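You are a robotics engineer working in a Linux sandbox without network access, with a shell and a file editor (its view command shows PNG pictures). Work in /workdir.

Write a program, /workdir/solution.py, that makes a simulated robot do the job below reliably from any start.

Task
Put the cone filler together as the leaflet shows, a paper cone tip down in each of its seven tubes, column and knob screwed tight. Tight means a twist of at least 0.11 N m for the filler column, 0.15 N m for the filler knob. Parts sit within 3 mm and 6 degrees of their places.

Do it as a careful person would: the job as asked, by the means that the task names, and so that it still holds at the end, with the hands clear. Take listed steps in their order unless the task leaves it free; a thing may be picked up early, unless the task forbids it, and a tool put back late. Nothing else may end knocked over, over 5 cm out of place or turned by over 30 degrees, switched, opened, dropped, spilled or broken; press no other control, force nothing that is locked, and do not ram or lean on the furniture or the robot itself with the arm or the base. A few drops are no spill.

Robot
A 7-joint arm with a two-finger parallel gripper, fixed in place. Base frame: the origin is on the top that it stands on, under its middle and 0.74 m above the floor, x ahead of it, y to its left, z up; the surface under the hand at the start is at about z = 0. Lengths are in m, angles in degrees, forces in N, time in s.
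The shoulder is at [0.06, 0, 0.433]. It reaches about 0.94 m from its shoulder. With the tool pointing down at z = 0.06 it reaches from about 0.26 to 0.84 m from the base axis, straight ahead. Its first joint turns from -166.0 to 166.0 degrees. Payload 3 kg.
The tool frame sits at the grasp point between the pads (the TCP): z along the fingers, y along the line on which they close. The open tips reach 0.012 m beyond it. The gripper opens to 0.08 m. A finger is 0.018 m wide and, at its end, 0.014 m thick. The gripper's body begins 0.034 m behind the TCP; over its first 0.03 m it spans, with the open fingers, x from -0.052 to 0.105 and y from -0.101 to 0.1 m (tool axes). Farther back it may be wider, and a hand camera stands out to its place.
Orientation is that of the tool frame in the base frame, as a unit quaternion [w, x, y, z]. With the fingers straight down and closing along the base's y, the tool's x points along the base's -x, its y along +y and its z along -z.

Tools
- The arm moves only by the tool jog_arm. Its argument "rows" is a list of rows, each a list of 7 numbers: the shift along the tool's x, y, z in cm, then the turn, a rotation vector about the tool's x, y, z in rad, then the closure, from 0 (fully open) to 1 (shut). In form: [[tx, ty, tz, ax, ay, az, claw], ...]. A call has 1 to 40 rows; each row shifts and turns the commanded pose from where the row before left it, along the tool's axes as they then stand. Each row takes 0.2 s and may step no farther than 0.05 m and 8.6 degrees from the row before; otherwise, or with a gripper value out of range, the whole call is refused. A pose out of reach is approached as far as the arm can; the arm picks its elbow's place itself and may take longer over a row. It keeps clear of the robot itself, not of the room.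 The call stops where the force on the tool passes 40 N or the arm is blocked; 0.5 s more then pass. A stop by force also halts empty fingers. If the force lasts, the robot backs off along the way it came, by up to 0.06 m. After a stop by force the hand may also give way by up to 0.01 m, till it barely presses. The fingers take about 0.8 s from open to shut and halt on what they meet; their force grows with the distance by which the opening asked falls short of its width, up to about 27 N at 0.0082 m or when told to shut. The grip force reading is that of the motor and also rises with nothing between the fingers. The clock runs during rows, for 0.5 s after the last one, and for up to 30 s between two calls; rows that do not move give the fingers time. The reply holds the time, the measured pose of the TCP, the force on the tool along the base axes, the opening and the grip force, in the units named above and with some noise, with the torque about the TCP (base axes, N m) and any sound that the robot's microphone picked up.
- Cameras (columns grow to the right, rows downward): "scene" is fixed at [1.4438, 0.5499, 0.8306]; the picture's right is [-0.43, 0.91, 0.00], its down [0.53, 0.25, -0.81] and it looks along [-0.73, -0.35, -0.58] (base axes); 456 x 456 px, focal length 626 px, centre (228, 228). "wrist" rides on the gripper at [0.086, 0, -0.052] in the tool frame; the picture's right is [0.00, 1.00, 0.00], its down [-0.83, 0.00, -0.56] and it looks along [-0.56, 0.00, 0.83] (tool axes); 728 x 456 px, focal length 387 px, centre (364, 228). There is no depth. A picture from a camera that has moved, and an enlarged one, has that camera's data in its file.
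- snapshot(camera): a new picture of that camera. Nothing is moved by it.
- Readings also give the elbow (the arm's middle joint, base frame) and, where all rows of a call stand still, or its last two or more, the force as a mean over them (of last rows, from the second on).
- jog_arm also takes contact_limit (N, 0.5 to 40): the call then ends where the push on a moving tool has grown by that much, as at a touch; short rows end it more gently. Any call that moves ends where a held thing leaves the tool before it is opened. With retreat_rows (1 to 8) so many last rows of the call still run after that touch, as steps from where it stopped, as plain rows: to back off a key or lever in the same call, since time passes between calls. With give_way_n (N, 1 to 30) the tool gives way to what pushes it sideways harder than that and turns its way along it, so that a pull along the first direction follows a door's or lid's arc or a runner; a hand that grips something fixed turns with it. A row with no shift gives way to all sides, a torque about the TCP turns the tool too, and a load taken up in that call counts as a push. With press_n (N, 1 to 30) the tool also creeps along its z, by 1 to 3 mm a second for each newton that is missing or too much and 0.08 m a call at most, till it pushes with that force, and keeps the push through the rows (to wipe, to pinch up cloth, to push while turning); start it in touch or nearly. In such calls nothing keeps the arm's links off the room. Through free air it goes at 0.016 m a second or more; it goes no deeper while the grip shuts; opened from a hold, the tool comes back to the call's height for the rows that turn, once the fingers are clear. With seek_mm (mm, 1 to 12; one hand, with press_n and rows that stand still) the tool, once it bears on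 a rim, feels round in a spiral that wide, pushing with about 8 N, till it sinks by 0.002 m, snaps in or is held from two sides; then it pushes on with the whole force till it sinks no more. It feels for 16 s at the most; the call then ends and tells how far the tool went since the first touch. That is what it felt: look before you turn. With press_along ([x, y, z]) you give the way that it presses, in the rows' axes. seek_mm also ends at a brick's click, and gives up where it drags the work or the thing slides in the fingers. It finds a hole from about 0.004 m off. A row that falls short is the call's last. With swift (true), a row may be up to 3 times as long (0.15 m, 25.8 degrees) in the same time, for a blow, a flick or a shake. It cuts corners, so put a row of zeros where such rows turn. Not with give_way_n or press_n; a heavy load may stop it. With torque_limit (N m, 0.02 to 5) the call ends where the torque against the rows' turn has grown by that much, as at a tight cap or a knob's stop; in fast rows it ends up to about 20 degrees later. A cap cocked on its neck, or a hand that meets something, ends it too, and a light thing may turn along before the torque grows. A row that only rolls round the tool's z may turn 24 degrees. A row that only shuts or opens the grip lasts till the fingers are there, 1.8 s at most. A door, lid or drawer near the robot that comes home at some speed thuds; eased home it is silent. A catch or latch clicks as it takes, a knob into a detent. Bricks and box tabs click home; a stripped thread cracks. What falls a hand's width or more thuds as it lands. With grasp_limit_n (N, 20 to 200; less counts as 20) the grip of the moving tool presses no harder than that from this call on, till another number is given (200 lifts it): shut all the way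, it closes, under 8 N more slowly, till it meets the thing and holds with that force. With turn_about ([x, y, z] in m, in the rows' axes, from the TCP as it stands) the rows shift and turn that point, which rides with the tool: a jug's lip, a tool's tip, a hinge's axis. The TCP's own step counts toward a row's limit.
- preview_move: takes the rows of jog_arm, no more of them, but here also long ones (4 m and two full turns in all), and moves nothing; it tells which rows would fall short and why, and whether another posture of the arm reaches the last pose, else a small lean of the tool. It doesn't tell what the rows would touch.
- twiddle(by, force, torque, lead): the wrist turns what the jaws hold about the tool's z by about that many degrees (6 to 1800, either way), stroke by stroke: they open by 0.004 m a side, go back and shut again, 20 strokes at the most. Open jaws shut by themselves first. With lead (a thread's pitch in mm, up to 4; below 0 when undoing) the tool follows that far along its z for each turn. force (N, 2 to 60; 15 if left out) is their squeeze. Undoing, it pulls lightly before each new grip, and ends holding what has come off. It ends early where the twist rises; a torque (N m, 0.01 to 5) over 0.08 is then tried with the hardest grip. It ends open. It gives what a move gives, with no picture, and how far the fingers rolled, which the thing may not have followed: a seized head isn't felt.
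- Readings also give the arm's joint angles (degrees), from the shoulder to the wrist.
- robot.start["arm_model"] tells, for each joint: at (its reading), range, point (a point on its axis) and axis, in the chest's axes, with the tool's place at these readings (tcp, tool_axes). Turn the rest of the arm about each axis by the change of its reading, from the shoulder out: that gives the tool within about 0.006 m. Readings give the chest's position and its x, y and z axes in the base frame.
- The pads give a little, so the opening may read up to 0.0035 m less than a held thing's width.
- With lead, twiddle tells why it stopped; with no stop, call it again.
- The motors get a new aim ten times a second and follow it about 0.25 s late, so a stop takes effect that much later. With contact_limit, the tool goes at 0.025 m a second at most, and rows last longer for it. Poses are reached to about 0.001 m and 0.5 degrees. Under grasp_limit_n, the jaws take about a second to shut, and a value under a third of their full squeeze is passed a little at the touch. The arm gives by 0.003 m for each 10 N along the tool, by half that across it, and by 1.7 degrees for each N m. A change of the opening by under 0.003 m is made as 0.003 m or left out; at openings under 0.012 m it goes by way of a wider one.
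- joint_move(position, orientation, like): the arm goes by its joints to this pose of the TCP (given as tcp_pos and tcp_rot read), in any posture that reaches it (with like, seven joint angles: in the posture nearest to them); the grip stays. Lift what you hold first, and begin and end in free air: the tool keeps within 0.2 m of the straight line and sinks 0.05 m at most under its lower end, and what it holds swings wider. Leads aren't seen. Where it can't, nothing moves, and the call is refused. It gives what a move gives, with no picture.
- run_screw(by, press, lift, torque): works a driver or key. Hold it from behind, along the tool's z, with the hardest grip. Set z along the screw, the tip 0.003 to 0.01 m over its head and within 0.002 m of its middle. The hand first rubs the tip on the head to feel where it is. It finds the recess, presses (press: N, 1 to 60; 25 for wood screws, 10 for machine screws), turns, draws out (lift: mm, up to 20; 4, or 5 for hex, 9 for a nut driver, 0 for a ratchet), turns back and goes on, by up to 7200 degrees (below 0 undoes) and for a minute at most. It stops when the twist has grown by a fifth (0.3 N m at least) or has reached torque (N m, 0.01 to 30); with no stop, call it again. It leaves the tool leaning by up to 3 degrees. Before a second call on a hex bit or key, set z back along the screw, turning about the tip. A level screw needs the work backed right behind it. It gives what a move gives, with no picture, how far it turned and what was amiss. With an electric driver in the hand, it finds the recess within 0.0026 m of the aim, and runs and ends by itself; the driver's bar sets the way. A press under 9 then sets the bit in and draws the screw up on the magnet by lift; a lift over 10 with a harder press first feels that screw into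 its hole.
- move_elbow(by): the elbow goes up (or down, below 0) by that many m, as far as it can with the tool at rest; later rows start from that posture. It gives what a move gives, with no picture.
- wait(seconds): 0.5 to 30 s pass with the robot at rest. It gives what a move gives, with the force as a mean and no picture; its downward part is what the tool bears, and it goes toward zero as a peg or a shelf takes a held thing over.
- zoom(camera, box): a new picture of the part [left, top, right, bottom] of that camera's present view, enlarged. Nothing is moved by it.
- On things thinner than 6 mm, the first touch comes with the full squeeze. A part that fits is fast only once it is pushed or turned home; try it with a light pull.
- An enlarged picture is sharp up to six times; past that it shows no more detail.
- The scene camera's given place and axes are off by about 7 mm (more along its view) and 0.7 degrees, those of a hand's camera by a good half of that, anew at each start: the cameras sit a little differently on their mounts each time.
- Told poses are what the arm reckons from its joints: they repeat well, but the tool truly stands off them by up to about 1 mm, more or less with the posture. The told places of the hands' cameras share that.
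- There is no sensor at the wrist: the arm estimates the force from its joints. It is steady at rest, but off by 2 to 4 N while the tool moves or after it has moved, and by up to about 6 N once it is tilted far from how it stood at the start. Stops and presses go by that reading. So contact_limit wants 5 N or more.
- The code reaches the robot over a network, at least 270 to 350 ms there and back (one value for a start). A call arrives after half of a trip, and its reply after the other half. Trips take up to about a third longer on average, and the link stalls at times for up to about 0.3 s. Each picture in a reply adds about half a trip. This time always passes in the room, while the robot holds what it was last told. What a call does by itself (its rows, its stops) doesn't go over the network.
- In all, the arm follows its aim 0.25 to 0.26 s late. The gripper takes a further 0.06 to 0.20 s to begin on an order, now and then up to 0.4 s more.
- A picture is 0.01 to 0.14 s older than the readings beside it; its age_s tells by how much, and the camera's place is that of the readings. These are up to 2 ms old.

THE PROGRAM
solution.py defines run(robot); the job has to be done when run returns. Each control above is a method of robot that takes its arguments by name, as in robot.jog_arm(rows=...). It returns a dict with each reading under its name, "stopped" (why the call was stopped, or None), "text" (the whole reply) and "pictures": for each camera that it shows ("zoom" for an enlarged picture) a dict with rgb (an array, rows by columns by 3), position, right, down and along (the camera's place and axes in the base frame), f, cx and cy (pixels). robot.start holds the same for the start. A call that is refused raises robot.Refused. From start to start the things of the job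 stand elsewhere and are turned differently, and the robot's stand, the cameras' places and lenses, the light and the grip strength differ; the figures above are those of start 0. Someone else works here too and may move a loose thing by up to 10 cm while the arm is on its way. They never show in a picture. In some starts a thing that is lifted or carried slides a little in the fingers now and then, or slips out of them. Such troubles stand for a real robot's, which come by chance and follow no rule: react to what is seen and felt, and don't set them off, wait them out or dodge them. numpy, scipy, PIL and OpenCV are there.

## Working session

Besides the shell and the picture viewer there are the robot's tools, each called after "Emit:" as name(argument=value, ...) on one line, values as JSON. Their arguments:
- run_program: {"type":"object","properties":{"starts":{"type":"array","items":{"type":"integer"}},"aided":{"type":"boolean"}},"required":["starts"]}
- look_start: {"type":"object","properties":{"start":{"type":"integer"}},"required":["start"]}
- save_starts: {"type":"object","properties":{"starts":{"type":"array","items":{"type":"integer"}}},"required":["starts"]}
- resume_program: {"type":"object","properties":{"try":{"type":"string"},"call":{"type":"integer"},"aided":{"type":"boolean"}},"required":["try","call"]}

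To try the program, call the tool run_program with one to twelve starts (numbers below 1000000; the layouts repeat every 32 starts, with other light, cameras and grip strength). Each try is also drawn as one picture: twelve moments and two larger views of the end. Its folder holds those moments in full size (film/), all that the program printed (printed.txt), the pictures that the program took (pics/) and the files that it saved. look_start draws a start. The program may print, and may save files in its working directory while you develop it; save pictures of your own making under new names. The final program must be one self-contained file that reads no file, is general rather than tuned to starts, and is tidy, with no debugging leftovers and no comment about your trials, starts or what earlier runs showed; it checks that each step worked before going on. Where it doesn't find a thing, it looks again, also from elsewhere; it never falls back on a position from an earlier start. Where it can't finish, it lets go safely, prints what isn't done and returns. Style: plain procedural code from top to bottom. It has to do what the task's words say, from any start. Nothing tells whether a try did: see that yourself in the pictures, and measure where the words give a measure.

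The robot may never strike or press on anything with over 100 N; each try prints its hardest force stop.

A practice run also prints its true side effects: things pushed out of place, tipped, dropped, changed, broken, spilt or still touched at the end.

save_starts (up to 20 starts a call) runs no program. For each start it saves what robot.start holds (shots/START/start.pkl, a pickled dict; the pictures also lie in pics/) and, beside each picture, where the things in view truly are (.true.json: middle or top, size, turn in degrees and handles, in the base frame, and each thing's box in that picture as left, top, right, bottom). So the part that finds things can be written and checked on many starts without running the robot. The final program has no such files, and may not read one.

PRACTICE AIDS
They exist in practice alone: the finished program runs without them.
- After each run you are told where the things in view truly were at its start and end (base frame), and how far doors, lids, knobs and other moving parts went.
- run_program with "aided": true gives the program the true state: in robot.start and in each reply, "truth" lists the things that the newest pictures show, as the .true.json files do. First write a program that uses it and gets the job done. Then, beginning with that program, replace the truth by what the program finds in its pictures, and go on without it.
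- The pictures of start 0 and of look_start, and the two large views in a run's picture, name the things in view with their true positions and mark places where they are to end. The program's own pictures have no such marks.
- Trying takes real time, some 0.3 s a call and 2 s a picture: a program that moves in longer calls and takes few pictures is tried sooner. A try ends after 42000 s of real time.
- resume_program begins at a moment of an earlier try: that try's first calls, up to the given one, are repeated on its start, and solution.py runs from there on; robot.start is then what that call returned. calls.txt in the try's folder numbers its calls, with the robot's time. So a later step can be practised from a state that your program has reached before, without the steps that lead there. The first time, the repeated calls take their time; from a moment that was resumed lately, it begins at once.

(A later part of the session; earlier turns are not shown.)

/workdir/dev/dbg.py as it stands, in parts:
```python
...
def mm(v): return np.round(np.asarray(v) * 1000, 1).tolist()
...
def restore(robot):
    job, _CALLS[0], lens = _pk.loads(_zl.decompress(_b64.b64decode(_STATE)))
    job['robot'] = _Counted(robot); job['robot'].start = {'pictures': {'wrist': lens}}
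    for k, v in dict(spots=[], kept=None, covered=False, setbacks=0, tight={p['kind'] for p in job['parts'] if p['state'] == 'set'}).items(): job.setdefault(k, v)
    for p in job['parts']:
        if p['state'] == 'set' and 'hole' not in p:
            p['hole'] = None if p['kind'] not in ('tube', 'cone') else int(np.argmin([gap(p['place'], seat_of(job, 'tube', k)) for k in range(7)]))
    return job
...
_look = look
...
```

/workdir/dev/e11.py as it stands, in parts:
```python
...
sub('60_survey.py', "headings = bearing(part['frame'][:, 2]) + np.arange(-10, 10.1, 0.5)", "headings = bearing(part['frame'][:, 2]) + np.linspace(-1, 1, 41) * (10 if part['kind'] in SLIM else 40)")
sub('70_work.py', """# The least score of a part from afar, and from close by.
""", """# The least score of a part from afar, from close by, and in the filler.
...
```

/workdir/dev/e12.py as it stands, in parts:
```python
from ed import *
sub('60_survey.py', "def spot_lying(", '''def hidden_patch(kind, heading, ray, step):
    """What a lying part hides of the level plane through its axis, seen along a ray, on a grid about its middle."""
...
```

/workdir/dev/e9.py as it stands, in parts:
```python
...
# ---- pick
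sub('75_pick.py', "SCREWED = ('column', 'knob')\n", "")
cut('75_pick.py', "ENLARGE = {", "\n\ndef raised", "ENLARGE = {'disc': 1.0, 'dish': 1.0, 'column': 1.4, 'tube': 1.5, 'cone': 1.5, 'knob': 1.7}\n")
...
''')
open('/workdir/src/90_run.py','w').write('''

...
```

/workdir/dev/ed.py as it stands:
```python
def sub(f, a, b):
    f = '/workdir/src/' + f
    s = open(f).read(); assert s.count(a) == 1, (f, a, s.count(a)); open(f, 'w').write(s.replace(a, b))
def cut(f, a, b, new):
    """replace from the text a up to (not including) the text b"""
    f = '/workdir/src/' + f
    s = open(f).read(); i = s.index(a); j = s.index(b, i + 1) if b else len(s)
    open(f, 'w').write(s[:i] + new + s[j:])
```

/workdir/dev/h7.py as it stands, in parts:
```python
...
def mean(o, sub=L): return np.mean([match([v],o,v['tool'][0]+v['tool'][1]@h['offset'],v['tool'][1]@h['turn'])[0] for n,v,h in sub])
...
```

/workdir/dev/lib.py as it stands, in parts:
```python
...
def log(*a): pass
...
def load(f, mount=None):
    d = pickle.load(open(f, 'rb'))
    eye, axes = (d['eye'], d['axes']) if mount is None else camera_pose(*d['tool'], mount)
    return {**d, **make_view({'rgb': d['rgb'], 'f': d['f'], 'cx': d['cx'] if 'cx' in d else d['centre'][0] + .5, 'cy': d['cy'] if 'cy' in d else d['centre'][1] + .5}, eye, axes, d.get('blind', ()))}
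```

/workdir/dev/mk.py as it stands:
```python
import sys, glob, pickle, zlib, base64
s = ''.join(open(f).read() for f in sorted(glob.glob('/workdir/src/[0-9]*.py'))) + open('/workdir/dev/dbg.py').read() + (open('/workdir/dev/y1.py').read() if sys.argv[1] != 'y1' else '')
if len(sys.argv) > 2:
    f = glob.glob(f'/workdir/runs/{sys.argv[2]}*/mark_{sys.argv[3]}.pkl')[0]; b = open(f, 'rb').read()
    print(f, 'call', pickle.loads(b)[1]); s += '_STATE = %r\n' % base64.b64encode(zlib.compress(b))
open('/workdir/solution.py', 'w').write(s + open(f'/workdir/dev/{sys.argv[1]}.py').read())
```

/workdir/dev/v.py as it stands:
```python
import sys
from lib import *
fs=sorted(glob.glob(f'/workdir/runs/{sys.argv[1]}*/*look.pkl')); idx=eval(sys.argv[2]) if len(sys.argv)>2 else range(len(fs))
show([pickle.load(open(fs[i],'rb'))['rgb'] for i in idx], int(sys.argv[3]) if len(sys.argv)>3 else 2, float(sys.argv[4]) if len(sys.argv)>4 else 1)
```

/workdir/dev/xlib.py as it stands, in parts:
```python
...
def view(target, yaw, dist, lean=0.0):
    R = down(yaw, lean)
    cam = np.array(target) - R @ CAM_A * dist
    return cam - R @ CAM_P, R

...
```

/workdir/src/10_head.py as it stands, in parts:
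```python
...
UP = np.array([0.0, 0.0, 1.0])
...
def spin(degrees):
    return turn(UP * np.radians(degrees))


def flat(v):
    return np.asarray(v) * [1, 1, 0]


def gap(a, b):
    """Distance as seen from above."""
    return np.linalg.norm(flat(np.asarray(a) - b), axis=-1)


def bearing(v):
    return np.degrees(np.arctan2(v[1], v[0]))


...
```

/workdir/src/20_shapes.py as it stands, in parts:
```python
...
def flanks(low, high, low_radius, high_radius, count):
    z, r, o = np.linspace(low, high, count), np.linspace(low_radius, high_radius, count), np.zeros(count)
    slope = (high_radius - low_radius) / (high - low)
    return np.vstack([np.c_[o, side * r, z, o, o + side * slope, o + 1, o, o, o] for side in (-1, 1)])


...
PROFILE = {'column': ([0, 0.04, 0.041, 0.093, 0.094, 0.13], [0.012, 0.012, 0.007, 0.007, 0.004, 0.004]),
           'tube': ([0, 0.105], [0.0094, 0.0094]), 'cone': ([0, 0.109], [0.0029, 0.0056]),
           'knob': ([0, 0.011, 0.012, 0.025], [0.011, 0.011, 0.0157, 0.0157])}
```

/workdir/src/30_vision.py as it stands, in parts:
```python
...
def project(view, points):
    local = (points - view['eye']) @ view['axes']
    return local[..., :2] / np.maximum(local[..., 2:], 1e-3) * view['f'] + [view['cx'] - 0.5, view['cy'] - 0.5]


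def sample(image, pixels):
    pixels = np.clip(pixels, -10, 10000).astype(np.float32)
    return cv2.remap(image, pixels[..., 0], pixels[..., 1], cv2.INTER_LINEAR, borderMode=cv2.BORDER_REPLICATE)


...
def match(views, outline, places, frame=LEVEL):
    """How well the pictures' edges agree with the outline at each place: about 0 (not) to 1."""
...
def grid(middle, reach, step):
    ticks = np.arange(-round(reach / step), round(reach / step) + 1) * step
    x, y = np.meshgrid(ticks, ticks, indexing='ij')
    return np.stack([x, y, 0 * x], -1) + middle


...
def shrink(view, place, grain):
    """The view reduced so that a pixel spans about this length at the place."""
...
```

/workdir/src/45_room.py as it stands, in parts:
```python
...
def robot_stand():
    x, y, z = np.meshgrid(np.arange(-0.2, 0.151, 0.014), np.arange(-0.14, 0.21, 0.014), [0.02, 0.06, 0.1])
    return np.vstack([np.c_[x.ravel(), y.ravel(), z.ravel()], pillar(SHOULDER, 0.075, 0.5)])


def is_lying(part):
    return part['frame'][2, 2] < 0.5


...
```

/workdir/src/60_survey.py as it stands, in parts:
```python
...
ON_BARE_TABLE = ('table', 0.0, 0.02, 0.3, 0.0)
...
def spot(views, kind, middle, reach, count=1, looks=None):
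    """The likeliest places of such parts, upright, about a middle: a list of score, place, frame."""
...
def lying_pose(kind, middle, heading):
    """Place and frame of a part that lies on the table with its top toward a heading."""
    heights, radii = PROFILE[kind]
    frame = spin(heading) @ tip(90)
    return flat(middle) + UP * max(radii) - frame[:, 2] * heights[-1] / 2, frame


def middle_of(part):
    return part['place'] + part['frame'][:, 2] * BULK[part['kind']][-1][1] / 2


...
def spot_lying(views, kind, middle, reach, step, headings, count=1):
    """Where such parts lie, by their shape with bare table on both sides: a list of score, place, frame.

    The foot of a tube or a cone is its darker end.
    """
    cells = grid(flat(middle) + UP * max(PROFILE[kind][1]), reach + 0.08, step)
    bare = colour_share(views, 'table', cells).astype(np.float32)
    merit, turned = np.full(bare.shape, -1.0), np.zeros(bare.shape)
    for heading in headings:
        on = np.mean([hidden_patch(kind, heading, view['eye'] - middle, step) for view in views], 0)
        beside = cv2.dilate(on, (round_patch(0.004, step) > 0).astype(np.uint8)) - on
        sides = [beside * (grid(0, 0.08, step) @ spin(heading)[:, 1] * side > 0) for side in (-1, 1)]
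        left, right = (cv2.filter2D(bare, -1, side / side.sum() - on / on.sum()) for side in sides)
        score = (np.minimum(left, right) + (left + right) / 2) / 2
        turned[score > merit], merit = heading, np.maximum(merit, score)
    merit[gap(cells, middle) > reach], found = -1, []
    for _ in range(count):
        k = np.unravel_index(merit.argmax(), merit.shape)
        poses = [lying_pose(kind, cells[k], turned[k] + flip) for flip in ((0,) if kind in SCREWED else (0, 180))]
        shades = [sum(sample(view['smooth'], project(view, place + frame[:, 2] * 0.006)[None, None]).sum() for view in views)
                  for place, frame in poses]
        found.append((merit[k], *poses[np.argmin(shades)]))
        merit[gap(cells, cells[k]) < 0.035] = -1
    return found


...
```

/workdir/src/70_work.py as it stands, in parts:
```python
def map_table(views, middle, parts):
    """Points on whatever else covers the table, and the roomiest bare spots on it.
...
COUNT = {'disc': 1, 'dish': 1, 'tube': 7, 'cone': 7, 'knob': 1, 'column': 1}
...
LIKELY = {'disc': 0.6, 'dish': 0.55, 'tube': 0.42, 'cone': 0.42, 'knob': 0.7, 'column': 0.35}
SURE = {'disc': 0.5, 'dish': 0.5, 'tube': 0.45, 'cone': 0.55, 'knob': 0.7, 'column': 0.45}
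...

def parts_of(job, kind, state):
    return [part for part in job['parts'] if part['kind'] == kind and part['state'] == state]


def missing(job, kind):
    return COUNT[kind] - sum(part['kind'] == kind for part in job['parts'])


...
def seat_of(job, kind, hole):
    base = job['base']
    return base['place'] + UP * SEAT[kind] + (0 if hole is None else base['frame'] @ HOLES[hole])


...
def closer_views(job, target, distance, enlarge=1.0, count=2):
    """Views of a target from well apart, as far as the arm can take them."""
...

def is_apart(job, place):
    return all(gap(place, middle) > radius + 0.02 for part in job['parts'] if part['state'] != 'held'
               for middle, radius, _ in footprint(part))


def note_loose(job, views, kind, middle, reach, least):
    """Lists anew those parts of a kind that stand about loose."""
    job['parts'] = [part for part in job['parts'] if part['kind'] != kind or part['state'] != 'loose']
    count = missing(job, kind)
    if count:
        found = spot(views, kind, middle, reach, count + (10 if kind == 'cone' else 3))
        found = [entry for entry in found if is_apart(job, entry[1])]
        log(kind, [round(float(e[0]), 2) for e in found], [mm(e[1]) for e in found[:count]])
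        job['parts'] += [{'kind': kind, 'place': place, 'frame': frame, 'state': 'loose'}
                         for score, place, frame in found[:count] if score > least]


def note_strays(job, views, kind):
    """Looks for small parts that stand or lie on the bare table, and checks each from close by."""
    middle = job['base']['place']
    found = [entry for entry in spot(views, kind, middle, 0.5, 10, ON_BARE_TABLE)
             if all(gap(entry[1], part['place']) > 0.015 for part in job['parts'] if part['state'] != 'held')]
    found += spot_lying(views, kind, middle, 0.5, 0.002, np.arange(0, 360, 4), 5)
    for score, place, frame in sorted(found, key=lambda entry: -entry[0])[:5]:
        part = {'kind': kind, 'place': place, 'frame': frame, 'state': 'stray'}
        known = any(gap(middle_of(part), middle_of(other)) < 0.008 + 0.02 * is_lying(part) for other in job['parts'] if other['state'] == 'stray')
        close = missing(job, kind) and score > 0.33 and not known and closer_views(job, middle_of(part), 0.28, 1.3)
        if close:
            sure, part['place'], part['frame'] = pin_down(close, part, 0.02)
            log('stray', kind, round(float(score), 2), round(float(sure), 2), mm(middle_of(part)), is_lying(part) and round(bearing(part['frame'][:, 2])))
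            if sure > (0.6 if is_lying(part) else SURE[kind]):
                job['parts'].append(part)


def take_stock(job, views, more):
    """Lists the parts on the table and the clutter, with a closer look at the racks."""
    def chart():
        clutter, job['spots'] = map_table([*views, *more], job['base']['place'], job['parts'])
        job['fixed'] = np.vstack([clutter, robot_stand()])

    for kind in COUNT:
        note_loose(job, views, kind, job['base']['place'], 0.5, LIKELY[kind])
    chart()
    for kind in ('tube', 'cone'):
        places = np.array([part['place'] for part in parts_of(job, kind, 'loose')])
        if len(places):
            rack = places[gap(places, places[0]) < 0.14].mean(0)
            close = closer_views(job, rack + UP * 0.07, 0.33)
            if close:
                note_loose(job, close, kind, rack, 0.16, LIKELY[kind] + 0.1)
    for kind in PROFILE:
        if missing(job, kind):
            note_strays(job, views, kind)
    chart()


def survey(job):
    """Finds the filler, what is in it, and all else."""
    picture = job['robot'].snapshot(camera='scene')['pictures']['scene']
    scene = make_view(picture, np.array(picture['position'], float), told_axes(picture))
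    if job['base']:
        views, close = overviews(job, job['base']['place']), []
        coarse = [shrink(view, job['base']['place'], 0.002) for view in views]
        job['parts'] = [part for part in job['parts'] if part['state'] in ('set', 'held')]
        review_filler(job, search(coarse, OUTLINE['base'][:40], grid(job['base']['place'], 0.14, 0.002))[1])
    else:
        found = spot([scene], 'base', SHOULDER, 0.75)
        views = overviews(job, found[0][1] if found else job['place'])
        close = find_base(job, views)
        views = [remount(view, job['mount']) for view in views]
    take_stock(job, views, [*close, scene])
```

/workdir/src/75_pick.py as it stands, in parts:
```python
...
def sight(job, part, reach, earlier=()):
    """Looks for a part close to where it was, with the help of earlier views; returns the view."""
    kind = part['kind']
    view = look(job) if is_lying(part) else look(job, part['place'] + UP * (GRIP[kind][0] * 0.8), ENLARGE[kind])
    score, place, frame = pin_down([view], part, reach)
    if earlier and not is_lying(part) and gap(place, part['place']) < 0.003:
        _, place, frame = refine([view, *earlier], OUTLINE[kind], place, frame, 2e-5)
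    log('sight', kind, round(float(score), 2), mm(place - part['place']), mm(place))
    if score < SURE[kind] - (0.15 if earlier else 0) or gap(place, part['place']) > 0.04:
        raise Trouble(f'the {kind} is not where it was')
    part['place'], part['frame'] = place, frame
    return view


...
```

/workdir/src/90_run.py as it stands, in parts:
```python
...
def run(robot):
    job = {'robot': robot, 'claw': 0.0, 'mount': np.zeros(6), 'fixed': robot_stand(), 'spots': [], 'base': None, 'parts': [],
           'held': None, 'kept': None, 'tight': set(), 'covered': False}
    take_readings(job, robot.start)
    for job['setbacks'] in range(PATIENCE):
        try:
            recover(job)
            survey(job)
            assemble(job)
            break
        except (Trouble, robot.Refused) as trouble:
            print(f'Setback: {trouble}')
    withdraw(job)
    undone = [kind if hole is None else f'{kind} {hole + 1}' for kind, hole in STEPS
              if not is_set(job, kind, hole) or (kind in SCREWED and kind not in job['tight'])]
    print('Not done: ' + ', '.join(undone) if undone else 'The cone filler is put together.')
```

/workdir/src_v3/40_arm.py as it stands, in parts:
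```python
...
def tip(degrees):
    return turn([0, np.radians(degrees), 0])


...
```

View /workdir/tmp/m.png

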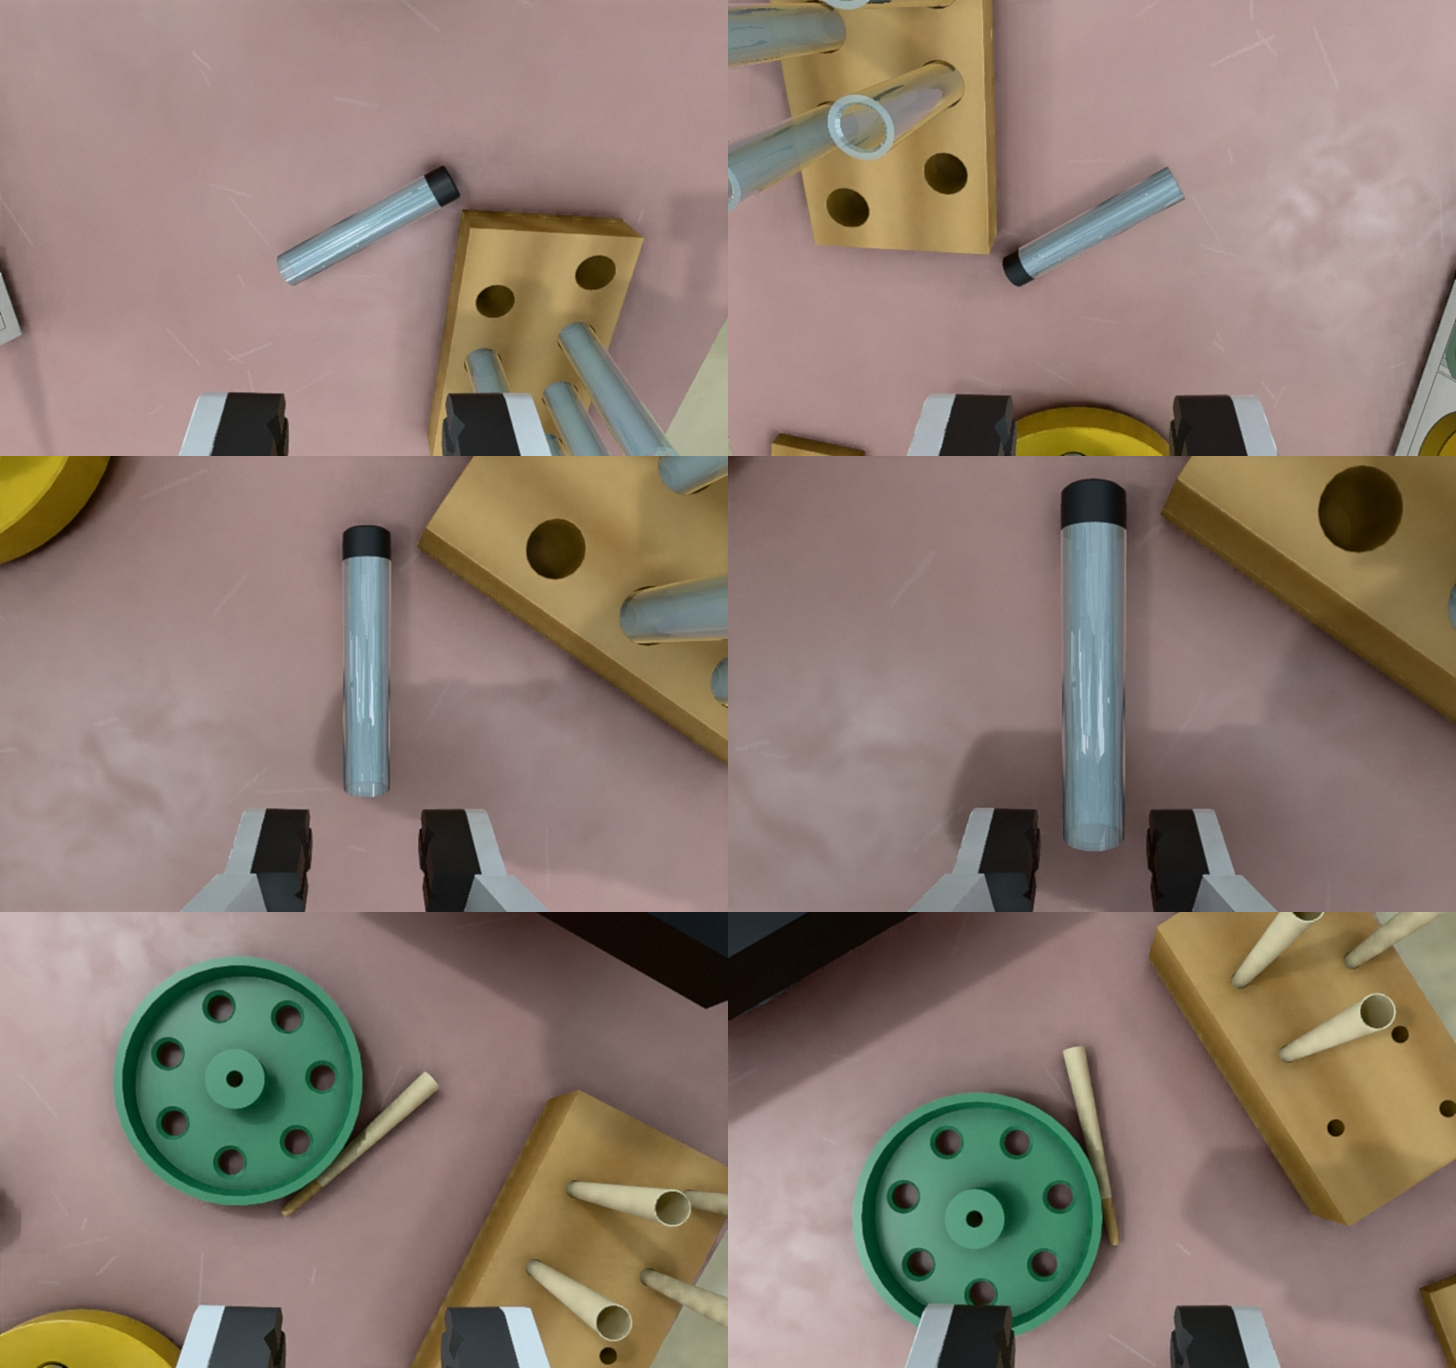

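```bash
cd /workdir && grep -h -B2 "LOST" runs/03[3-9]*/log.txt runs/04*/log.txt | grep -E "^  #" | awk '{print $1,$2,$3,$4,$5,$6,$7}' | paste - - - | cut -c1-150 | head -30; cd dev;  python3 v.py 042_start12 "[84,85,86,87]" 2 0.8
```

```text
#105 jog_ t297 [505.6, -320.7, 105.8, -252.0,	#106 jog_ t298 [505.5, -321.4, 106.2, -252.0,	#107 LOST t300 [505.8, -321.4, 140.8] 0.0
#152 jog_ t345 [410.9, 565.4, 104.5, -194.0,	#153 jog_ t346 [410.8, 565.5, 104.7, -194.0,	#154 LOST t348 [410.9, 565.0, 139.3] 0.0
#131 jog_ t336 [478.0, -368.7, 106.2, -29.4,	#132 jog_ t337 [478.0, -368.6, 105.9, -29.4,	#133 LOST t339 [477.7, -368.1, 140.9] 0.0
#523 LOST t1056 [618.1, -268.9, 176.5] 0.0	#88 join t251 [-16.5, -755.9, 203.8, -95.9,	#89 LOST t252 [-17.0, -755.4, 203.8] 0.0
#264 jog_ t564 [143.5, -796.3, 106.2, -191.8,	#265 jog_ t566 [143.5, -796.4, 106.4, -192.2,	#266 LOST t568 [143.7, -796.4, 140.6] 0.0
#434 jog_ t836 [282.8, 17.5, 25.0, 4.9,	#435 jog_ t837 [283.0, 17.7, 25.1, 4.9,	#436 LOST t839 [282.9, 17.6, 60.4] 0.0
#111 jog_ t308 [211.5, -722.6, 106.3, 53.7,	#112 jog_ t309 [211.5, -722.5, 106.3, 53.7,	#113 LOST t311 [211.6, -722.2, 140.4] 0.0
#230 LOST t512 [365.7, 594.1, 141.6] 0.0		
```

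View /workdir/tmp/m.png

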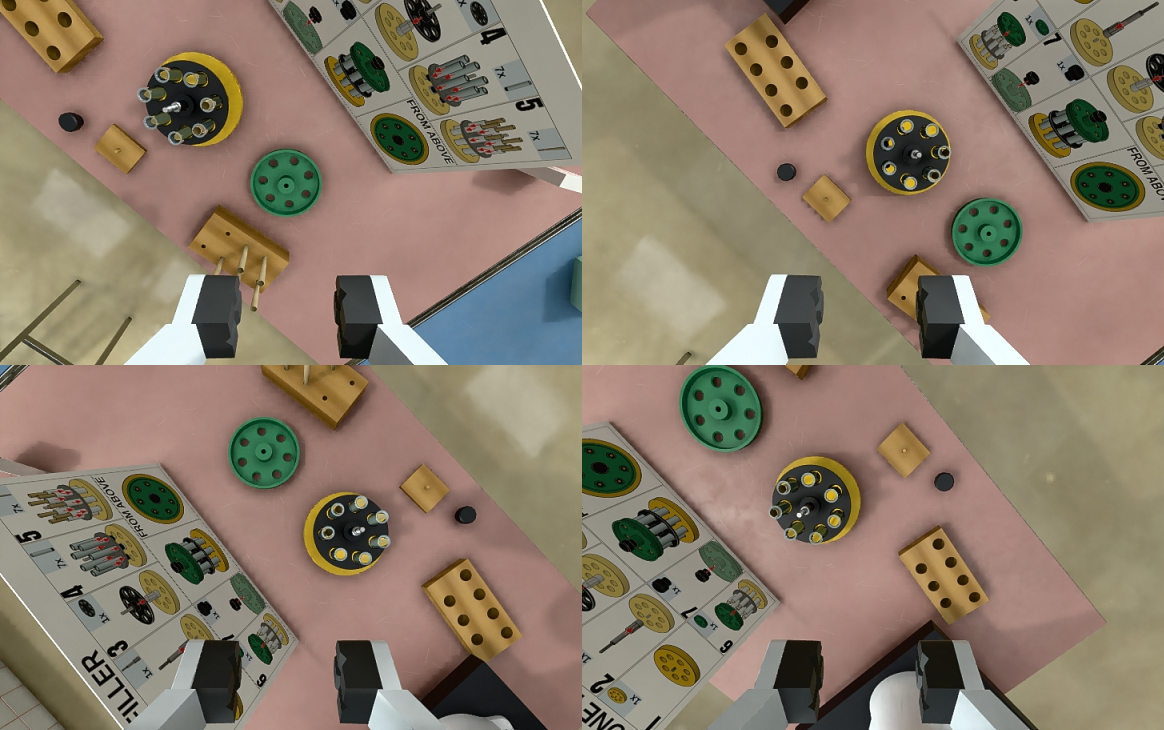

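```bash
cd /workdir/dev && cat > s3.py <<'E'
from lib import *
import re
for r in sys.argv[1:]:
  for d in sorted(glob.glob(f'/workdir/runs/{r}*')):
    looks=[]
    for l in open(d+'/log.txt'):
        if l.startswith('  look'): looks.append(int(l.split()[1]))
        m=re.match(r'stray (\w+) ([\d.-]+) ([\d.-]+) (\[.*?\]) (-?\d+)',l)
        if m:
            kind=m[1]; mid=np.array(eval(m[4]))/1000; h=float(m[5])
            vs=[load(f'{d}/{k:03d}_look.pkl') for k in looks[-2:]]
            co=[shrink(v,mid,0.0007) for v in vs]
            hs,rs=PROFILE[kind]
            o=np.vstack([flanks(a+.002,b-.002,ra,rb,max(2,int((b-a)/.006))) for a,b,ra,rb in zip(hs,hs[1:],rs,rs[1:]) if b-a>.005])
            best=(-1,)
            for dh in np.arange(-8,8.1,1):
                p,F=lying_pose(kind,mid,h+dh)
                if kind=='cone': F=spin(h+dh)@tip(88.6); p=p-UP*.0027
                s=match(co,o,grid(p,.004,.0005).reshape(-1,3),F).max()
                best=max(best,(s,dh))
            print(d[-11:],kind,m[3],m[4],h,'edge %.2f'%best[0],best[1])
E
python3 s3.py 042 040
```

```text
042_start13 tube 0.1 [873.9, 170.3, 9.4] 6.0 edge 0.17 -7.0
042_start13 tube 0.0 [933.0, 186.7, 9.4] 7.0 edge -0.02 8.0
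042_start15 tube 0.43 [564.0, 88.4, 9.4] -98.0 edge 0.70 -1.0
042_start15 tube 0.42 [563.9, 88.4, 9.4] -98.0 edge 0.70 -1.0
042_start15 tube 0.42 [564.0, 88.4, 9.4] -98.0 edge 0.69 -1.0
042_start15 tube 0.42 [564.0, 88.4, 9.4] -98.0 edge 0.70 -1.0
042_start15 tube 0.42 [564.0, 88.4, 9.4] -98.0 edge 0.69 -1.0
042_start32 tube 0.87 [695.3, 87.7, 9.4] -51.0 edge 0.81 0.0
042_start32 tube 0.9 [695.2, 87.8, 9.4] -51.0 edge 0.83 -1.0
042_start32 tube 0.9 [695.2, 88.5, 9.4] -51.0 edge 0.84 -1.0
042_start32 cone 0.54 [270.1, 117.0, 5.6] 162.0 edge 0.92 1.0
042_start32 cone 0.55 [269.3, 117.7, 5.6] 163.0 edge 0.92 0.0
042_start32 cone 0.41 [243.7, 124.2, 5.6] 164.0 edge 0.73 -1.0
042_start36 cone 0.7 [162.6, 353.0, 5.6] -10.0 edge 0.92 1.0
/040_start6 knob 0.78 [610.1, -295.7, 15.7] -78.0 edge 0.79 1.0
```

```bash
cd /workdir/dev && python3 - <<'E'
from ed import *
sub('60_survey.py', """        shades = [sum(sample(view['smooth'], project(view, place + frame[:, 2] * 0.006)[None, None]).sum() for view in views)
                  for place, frame in poses]
""", """        feet = [flat(place + np.outer([0.004, 0.006, 0.008], frame[:, 2])) + UP * 1.8 * PROFILE[kind][1][0] for place, frame in poses]
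        shades = [sum(sample(view['smooth'], project(view, foot)[None]).sum() for view in views) for foot in feet]
""")
sub('70_work.py', """def parts_of(job, kind, state):""", """def least_score(part):
    return 0.38 if is_lying(part) else SURE[part['kind']]


def parts_of(job, kind, state):""")
sub('70_work.py', """def is_apart(job, place):
    return all(gap(place, middle) > radius + 0.02 for""", """def is_apart(job, place, margin):
    return all(gap(place, middle) > radius + margin for""")
sub('70_work.py', "if is_apart(job, entry[1])]", "if is_apart(job, entry[1], 0.02)]")
sub('70_work.py', """    found = [entry for entry in spot(views, kind, middle, 0.5, 10, ON_BARE_TABLE)
             if all(gap(entry[1], part['place']) > 0.015 for part in job['parts'] if part['state'] != 'held')]
""", """    found = [entry for entry in spot(views, kind, middle, 0.5, 10, ON_BARE_TABLE) if is_apart(job, entry[1], 0.003)]
""")
sub('70_work.py', "if sure > (0.6 if is_lying(part) else SURE[kind]):", "if sure > least_score(part) and is_apart(job, middle_of(part), 0):")
cut('70_work.py', "def take_stock(", "def survey(", '''def rack_of(job, kind):
    """A list with the middle of those parts of a kind that stand together, if any do."""
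    places = np.array([part['place'] for part in parts_of(job, kind, 'loose')])
    return [places[gap(places, places[0]) < 0.14].mean(0)] if len(places) else []


def take_stock(job, views, more):
    """Lists the parts on the table and the clutter, with a closer look at the racks."""
    def chart():
        clutter, job['spots'] = map_table([*views, *more], job['base']['place'], job['parts'])
        job['fixed'] = np.vstack([clutter, robot_stand()])

    for kind in COUNT:
        note_loose(job, views, kind, job['base']['place'], 0.5, LIKELY[kind])
    chart()
    for kind, known in job['racks'].items():
        for rack in known + rack_of(job, kind) if missing(job, kind) or rack_of(job, kind) else []:
            close = closer_views(job, rack + UP * 0.07, 0.33)
            if close:
                note_loose(job, close, kind, rack, 0.2, LIKELY[kind] + 0.1)
            if rack_of(job, kind):
                job['racks'][kind] = rack_of(job, kind)
                break
    for kind in PROFILE:
        if missing(job, kind):
            note_strays(job, views, kind)
    chart()


''')
sub('75_pick.py', "if score < SURE[kind] - (0.15 if earlier else 0) or", "if score < least_score(part) - (0.15 if earlier else 0) or")
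sub('90_run.py', "'held': None, 'kept': None,", "'racks': {'tube': [], 'cone': []}, 'held': None, 'kept': None,")
E
sed -i "s/dict(spots=\[\], kept=None,/dict(spots=[], racks={'tube': [], 'cone': []}, kept=None,/" dbg.py
cat > y3.py <<'E'

_put, _fetch = put_in, fetch
_SEEN = {}
def _shift(job, parts, about, rng, angle):
    a = rng.uniform(0, 2 * np.pi); d = rng.uniform(0.02, 0.1) * np.array([np.cos(a), np.sin(a), 0]); R = spin(rng.uniform(-angle, angle))
    about = flat(about)
    for p in parts:
        p['place'], p['frame'] = about + d + R @ (p['place'] - about), R @ p['frame']
    log('SHIFT', parts[0]['kind'], mm(d), round(bearing(R[:, 0])))
    return d
def _plan(job):
    if 'rng' not in _SEEN:
        rng = _SEEN['rng'] = np.random.default_rng(int(abs(job['base']['place'][0]) * 1e6))
        _SEEN['put'] = {('column', 1), [('disc', 1), ('tube', 3)][rng.integers(2)], [('cone', 2), ('dish', 1), ('knob', 1)][rng.integers(3)]}
        _SEEN['fetch'] = {[('column', 1), ('tube', 2), ('cone', 3)][rng.integers(3)]}
    return _SEEN['rng']
def fetch(job, kind, seat):
    rng = _plan(job); n = _SEEN['f' + kind] = _SEEN.get('f' + kind, 0) + 1
    if (kind, n) in _SEEN['fetch']:
        ps = parts_of(job, kind, 'loose'); d = _shift(job, ps, np.mean([p['place'] for p in ps], 0), rng, 20)
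        if kind in job['racks']: job['racks'][kind] = [r + d for r in job['racks'][kind]]
    return _fetch(job, kind, seat)
def put_in(job, seat):
    rng, kind = _plan(job), job['held']['kind']; n = _SEEN[kind] = _SEEN.get(kind, 0) + 1
    if (kind, n) in _SEEN['put']:
        k = int(np.argmin([gap(seat, seat_of(job, 'tube', k)) for k in range(7)])) if kind in ('tube', 'cone') else None
        _shift(job, [p for p in job['parts'] if p['state'] == 'set'], job['base']['place'], rng, 20)
        seat[:] = seat_of(job, kind, k)
    return _put(job, seat)
PATIENCE = 9
E
cd .. && python3 dev/mk.py y3 && python3 -c "import solution"
```

```text
(no output)
```

Emit:
run_program(starts=[35,37,39,40,44,47])

```text
start 35: the program ran to its end; ended at 1528 s after 717 calls; force stops 0; side effects: none; picture: runs/043_start35/film.png
truly, at the start (base frame, m): filler base middle [0.451, -0.028, 0.017], turned 56.0 degrees; guide disc middle [0.235, 0.085, 0.011], turned -85.0 degrees; cone tube middle [0.177, -0.152, 0.059], turned 27.0 degrees; paper cone middle [0.661, -0.146, 0.061], turned 3.0 degrees; cone tube middle [0.215, -0.132, 0.059], turned 27.0 degrees; paper cone middle [0.703, -0.144, 0.061], turned 3.0 degrees; cone tube middle [0.252, -0.113, 0.059], turned 27.0 degrees; paper cone middle [0.745, -0.142, 0.061], turned 3.0 degrees; cone tube middle [0.289, -0.094, 0.059], turned 27.0 degrees; paper cone middle [0.787, -0.139, 0.061], turned 3.0 degrees; cone tube middle [0.173, -0.097, 0.059], turned 27.0 degrees; paper cone middle [0.679, -0.095, 0.061], turned 3.0 degrees; cone tube middle [0.21, -0.078, 0.059], turned 27.0 degrees; paper cone middle [0.721, -0.093, 0.061], turned 3.0 degrees; cone tube middle [0.248, -0.059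, 0.059], turned 27.0 degrees; paper cone middle [0.763, -0.091, 0.061], turned 3.0 degrees
truly, at the end (base frame, m): filler base middle [0.451, -0.028, 0.017], turned 56.0 degrees; guide disc middle [0.451, -0.028, 0.073], turned -99.0 degrees; cone tube middle [0.435, -0.068, 0.063], turned -3.0 degrees; paper cone middle [0.484, -0.001, 0.069], turned -8.0 degrees; paper cone middle [0.416, -0.002, 0.069], turned -13.0 degrees; paper cone middle [0.433, -0.067, 0.069], turned -76.0 degrees; paper cone middle [0.493, -0.036, 0.069], turned -22.0 degrees; cone tube middle [0.493, -0.035, 0.063], turned 112.0 degrees; paper cone middle [0.449, 0.016, 0.069], turned -9.0 degrees; cone tube middle [0.472, -0.064, 0.063], turned 9.0 degrees; paper cone middle [0.41, -0.04, 0.069], turned 64.0 degrees; cone tube middle [0.41, -0.04, 0.063], turned -98.0 degrees; paper cone middle [0.471, -0.066, 0.069], turned 38.0 degrees; filling dish middle [0.451, -0.028, 0.129], turned 56.0 degrees; filler knob middle [0.451, -0.028, 0.155], turned -42.0 degrees; peg block middle [0.494, -0.204, 0.011], turned 8.0 degrees
Setback: the filler is not where it was
Setback: the tube is not where it was
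Setback: the filler is not where it was
Setback: the filler is not where it was
Setback: the filler was not found
Setback: the knob is not where it was
The cone filler is put together.

start 37: the program ran to its end; ended at 1431 s after 667 calls; force stops 0; side effects: none; picture: runs/043_start37/film.png
truly, at the start (base frame, m): filler base middle [0.471, 0.069, 0.017], turned 179.0 degrees; guide disc middle [0.793, -0.047, 0.011], turned 83.0 degrees; cone tube middle [0.824, 0.188, 0.059], turned 167.0 degrees; paper cone middle [0.306, 0.196, 0.061], turned 171.0 degrees; cone tube middle [0.783, 0.197, 0.059], turned 167.0 degrees; paper cone middle [0.264, 0.203, 0.061], turned 171.0 degrees; cone tube middle [0.742, 0.207, 0.059], turned 167.0 degrees; paper cone middle [0.223, 0.209, 0.061], turned 171.0 degrees; cone tube middle [0.701, 0.216, 0.059], turned 167.0 degrees; paper cone middle [0.181, 0.216, 0.061], turned 171.0 degrees; cone tube middle [0.793, 0.144, 0.059], turned 167.0 degrees; paper cone middle [0.278, 0.15, 0.061], turned 171.0 degrees; cone tube middle [0.752, 0.153, 0.059], turned 167.0 degrees; paper cone middle [0.236, 0.157, 0.061], turned 171.0 degrees; cone tube middle [0.711, 0.162, 0.059], turned 167.0 degrees; paper cone middle [0.195, 0.163, 0.061], turned 171.0 degrees
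truly, at the end (base frame, m): filler base middle [0.471, 0.067, 0.017], turned 177.0 degrees; guide disc middle [0.472, 0.067, 0.073], turned 74.0 degrees; cone tube middle [0.504, 0.039, 0.063], turned 13.0 degrees; paper cone middle [0.514, 0.073, 0.069], turned 164.0 degrees; cone tube middle [0.47, 0.024, 0.063], turned -61.0 degrees; paper cone middle [0.493, 0.105, 0.069], turned 137.0 degrees; cone tube middle [0.455, 0.107, 0.063], turned -39.0 degrees; paper cone middle [0.456, 0.107, 0.069], turned -176.0 degrees; cone tube middle [0.514, 0.074, 0.063], turned -179.0 degrees; paper cone middle [0.437, 0.043, 0.069], turned 37.0 degrees; cone tube middle [0.437, 0.042, 0.063], turned 162.0 degrees; paper cone middle [0.43, 0.08, 0.069], turned -117.0 degrees; cone tube middle [0.492, 0.105, 0.063], turned -60.0 degrees; paper cone middle [0.469, 0.025, 0.069], turned 109.0 degrees; cone tube middle [0.43, 0.078, 0.063], turned -1.0 degrees; paper cone middle [0.503, 0.038, 0.069], turned 137.0 degrees
Setback: the filler is not where it was
Setback: the filler is not where it was
Setback: the cone would not go in
Setback: the cone is not where it was
The cone filler is put together.

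start 39: the program ran to its end; ended at 1540 s after 695 calls; force stops 0; side effects: none; picture: runs/043_start39/film.png
truly, at the start (base frame, m): filler base middle [0.541, 0.013, 0.017], turned -2.0 degrees; guide disc middle [0.717, 0.003, 0.011], turned -16.0 degrees; cone tube middle [0.836, 0.177, 0.059], turned 172.0 degrees; paper cone middle [0.42, 0.263, 0.061], turned -149.0 degrees; cone tube middle [0.795, 0.183, 0.059], turned 172.0 degrees; paper cone middle [0.384, 0.241, 0.061], turned -149.0 degrees; cone tube middle [0.753, 0.189, 0.059], turned 172.0 degrees; paper cone middle [0.348, 0.22, 0.061], turned -149.0 degrees; cone tube middle [0.712, 0.194, 0.059], turned 172.0 degrees; paper cone middle [0.312, 0.198, 0.061], turned -149.0 degrees; cone tube middle [0.809, 0.13, 0.059], turned 172.0 degrees; paper cone middle [0.428, 0.209, 0.061], turned -149.0 degrees; cone tube middle [0.767, 0.136, 0.059], turned 172.0 degrees; paper cone middle [0.392, 0.187, 0.061], turned -149.0 degrees; cone tube middle [0.725, 0.142, 0.059], turned 172.0 degrees; paper cone middle [0.356, 0.166, 0.061], turned -149.0 degrees
truly, at the end (base frame, m): filler base middle [0.541, 0.013, 0.017], turned -2.0 degrees; guide disc middle [0.541, 0.013, 0.073], turned -4.0 degrees; cone tube middle [0.582, 0.001, 0.063], turned -105.0 degrees; paper cone middle [0.576, 0.038, 0.069], turned 154.0 degrees; cone tube middle [0.557, -0.027, 0.063], turned -25.0 degrees; paper cone middle [0.509, 0.042, 0.069], turned 150.0 degrees; cone tube middle [0.544, 0.056, 0.063], turned -103.0 degrees; paper cone middle [0.52, -0.024, 0.069], turned 105.0 degrees; cone tube middle [0.577, 0.038, 0.063], turned -154.0 degrees; paper cone middle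 [0.582, 0.001, 0.069], turned 171.0 degrees; paper cone middle [0.544, 0.057, 0.069], turned 161.0 degrees; cone tube middle [0.52, -0.024, 0.063], turned -163.0 degrees; paper cone middle [0.498, 0.007, 0.069], turned -119.0 degrees; cone tube middle [0.499, 0.007, 0.063], turned -65.0 degrees; paper cone middle [0.556, -0.026, 0.069], turned -155.0 degrees; filling dish middle [0.541, 0.013, 0.129], turned -61.0 degrees
Setback: the column is not where it was
Setback: the filler is not where it was
Setback: the filler is not where it was
Setback: the tube is not where it was
Setback: the filler is not where it was
Setback: no dish was found
Setback: the knob slipped out of the fingers
The cone filler is put together.

start 40: the program ran to its end; ended at 1806 s after 857 calls; force stops 0; side effects: none; picture: runs/043_start40/film.png
truly, at the start (base frame, m): filler base middle [0.09, -0.528, 0.017], turned -69.0 degrees; guide disc middle [0.025, -0.762, 0.011], turned -12.0 degrees; cone tube middle [0.193, -0.829, 0.059], turned 78.0 degrees; paper cone middle [0.201, -0.327, 0.061], turned 99.0 degrees; cone tube middle [0.202, -0.788, 0.059], turned 78.0 degrees; paper cone middle [0.194, -0.285, 0.061], turned 99.0 degrees; cone tube middle [0.211, -0.747, 0.059], turned 78.0 degrees; paper cone middle [0.188, -0.244, 0.061], turned 99.0 degrees; cone tube middle [0.22, -0.706, 0.059], turned 78.0 degrees; paper cone middle [0.182, -0.202, 0.061], turned 99.0 degrees; cone tube middle [0.149, -0.798, 0.059], turned 78.0 degrees; paper cone middle [0.148, -0.314, 0.061], turned 99.0 degrees; cone tube middle [0.158, -0.757, 0.059], turned 78.0 degrees; paper cone middle [0.142, -0.272, 0.061], turned 99.0 degrees; cone tube middle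 [0.167, -0.716, 0.059], turned 78.0 degrees; paper cone middle [0.135, -0.231, 0.061], turned 99.0 degrees
truly, at the end (base frame, m): filler base middle [0.087, -0.526, 0.017], turned -69.0 degrees; guide disc middle [0.087, -0.526, 0.073], turned -70.0 degrees; cone tube middle [0.124, -0.548, 0.063], turned 14.0 degrees; paper cone middle [0.128, -0.511, 0.069], turned 48.0 degrees; cone tube middle [0.058, -0.556, 0.063], turned -66.0 degrees; paper cone middle [0.064, -0.49, 0.069], turned -21.0 degrees; paper cone middle [0.059, -0.555, 0.069], turned 48.0 degrees; paper cone middle [0.123, -0.547, 0.069], turned 75.0 degrees; cone tube middle [0.093, -0.568, 0.063], turned -112.0 degrees; paper cone middle [0.1, -0.484, 0.069], turned 131.0 degrees; paper cone middle [0.046, -0.522, 0.069], turned 43.0 degrees; cone tube middle [0.127, -0.511, 0.063], turned 65.0 degrees; paper cone middle [0.093, -0.57, 0.069], turned 111.0 degrees; filling dish middle [0.087, -0.526, 0.129], turned -70.0 degrees; filler column middle [0.087, -0.526, 0.087], turned 131.0 degrees; filler knob middle [0.266, -0.625, 0.013], turned -1.0 degrees
Setback: the filler is not where it was
Setback: the column would not go in
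Setback: the filler is not where it was
Setback: the tube is not where it was
Setback: the tube slipped out of the fingers
Setback: the tube slipped out of the fingers
Setback: no dish was found
Setback: the filler is not where it was
Setback: the knob is not where it was
Not done: knob

start 44: the program ran to its end; ended at 1662 s after 734 calls; force stops 0; side effects: none; picture: runs/043_start44/film.png
truly, at the start (base frame, m): filler base middle [0.428, -0.12, 0.017], turned 13.0 degrees; guide disc middle [0.216, 0.069, 0.011], turned -36.0 degrees; cone tube middle [0.104, -0.21, 0.059], turned -7.0 degrees; paper cone middle [0.614, -0.304, 0.061], turned 9.0 degrees; cone tube middle [0.146, -0.215, 0.059], turned -7.0 degrees; paper cone middle [0.655, -0.297, 0.061], turned 9.0 degrees; cone tube middle [0.187, -0.22, 0.059], turned -7.0 degrees; paper cone middle [0.697, -0.291, 0.061], turned 9.0 degrees; cone tube middle [0.229, -0.226, 0.059], turned -7.0 degrees; paper cone middle [0.738, -0.284, 0.061], turned 9.0 degrees; cone tube middle [0.131, -0.163, 0.059], turned -7.0 degrees; paper cone middle [0.627, -0.251, 0.061], turned 9.0 degrees; cone tube middle [0.173, -0.168, 0.059], turned -7.0 degrees; paper cone middle [0.668, -0.245, 0.061], turned 9.0 degrees; cone tube middle [0.215, -0.174, 0.059], turned -7.0 degrees; paper cone middle [0.71, -0.238, 0.061], turned 9.0 degrees
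truly, at the end (base frame, m): filler base middle [0.428, -0.12, 0.017], turned 12.0 degrees; guide disc middle [0.428, -0.12, 0.073], turned -40.0 degrees; cone tube middle [0.389, -0.138, 0.063], turned -26.0 degrees; paper cone middle [0.456, -0.088, 0.069], turned -102.0 degrees; paper cone middle [0.389, -0.101, 0.069], turned 10.0 degrees; cone tube middle [0.389, -0.101, 0.063], turned -87.0 degrees; paper cone middle [0.418, -0.161, 0.069], turned -60.0 degrees; cone tube middle [0.471, -0.12, 0.063], turned 40.0 degrees; paper cone middle [0.456, -0.153, 0.069], turned 6.0 degrees; cone tube middle [0.455, -0.154, 0.063], turned -47.0 degrees; paper cone middle [0.471, -0.119, 0.069], turned 4.0 degrees; cone tube middle [0.418, -0.161, 0.063], turned -37.0 degrees; paper cone middle [0.419, -0.078, 0.069], turned -19.0 degrees; paper cone middle [0.388, -0.139, 0.069], turned 144.0 degrees; filling dish middle [0.428, -0.12, 0.129], turned -42.0 degrees; filler knob middle [0.428, -0.12, 0.155], turned 21.0 degrees
Setback: the filler is not where it was
Setback: the filler is not where it was
Setback: the tube does not seem to sit right
Setback: the cone does not seem to sit right
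Setback: the cone would not go in
Setback: the cone is not where it was
Setback: the filler is not where it was
The cone filler is put together.

start 47: the program ran to its end; ended at 1567 s after 713 calls; force stops 0; side effects: none; picture: runs/043_start47/film.png
truly, at the start (base frame, m): filler base middle [0.479, 0.09, 0.017], turned -160.0 degrees; guide disc middle [0.67, -0.017, 0.011], turned 106.0 degrees; cone tube middle [0.831, 0.218, 0.059], turned 173.0 degrees; paper cone middle [0.31, 0.188, 0.061], turned -163.0 degrees; cone tube middle [0.789, 0.224, 0.059], turned 173.0 degrees; paper cone middle [0.269, 0.176, 0.061], turned -163.0 degrees; cone tube middle [0.748, 0.229, 0.059], turned 173.0 degrees; paper cone middle [0.229, 0.163, 0.061], turned -163.0 degrees; cone tube middle [0.706, 0.234, 0.059], turned 173.0 degrees; paper cone middle [0.189, 0.151, 0.061], turned -163.0 degrees; cone tube middle [0.804, 0.171, 0.059], turned 173.0 degrees; paper cone middle [0.304, 0.134, 0.061], turned -163.0 degrees; cone tube middle [0.762, 0.177, 0.059], turned 173.0 degrees; paper cone middle [0.264, 0.122, 0.061], turned -163.0 degrees; cone tube middle [0.721, 0.182, 0.059], turned 173.0 degrees; paper cone middle [0.224, 0.109, 0.061], turned -163.0 degrees
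truly, at the end (base frame, m): filler base middle [0.478, 0.089, 0.017], turned -160.0 degrees; guide disc middle [0.478, 0.089, 0.073], turned 82.0 degrees; cone tube middle [0.514, 0.066, 0.063], turned -116.0 degrees; paper cone middle [0.52, 0.102, 0.069], turned 166.0 degrees; cone tube middle [0.482, 0.047, 0.063], turned -44.0 degrees; paper cone middle [0.457, 0.127, 0.069], turned -136.0 degrees; paper cone middle [0.447, 0.059, 0.069], turned 67.0 degrees; cone tube middle [0.493, 0.129, 0.063], turned -67.0 degrees; paper cone middle [0.482, 0.045, 0.069], turned 137.0 degrees; cone tube middle [0.448, 0.059, 0.063], turned 174.0 degrees; paper cone middle [0.494, 0.13, 0.069], turned -149.0 degrees; cone tube middle [0.456, 0.125, 0.063], turned -147.0 degrees; paper cone middle [0.435, 0.095, 0.069], turned -52.0 degrees; cone tube middle [0.519, 0.102, 0.063], turned 64.0 degrees; paper cone middle [0.514, 0.064, 0.069], turned -170.0 degrees; filling dish middle [0.478, 0.089, 0.129], turned 64.0 degrees
Setback: the column is not where it was
Setback: the filler is not where it was
Setback: the filler is not where it was
Setback: the dish is not where it was
Setback: the filler is not where it was
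The cone filler is put together.
```

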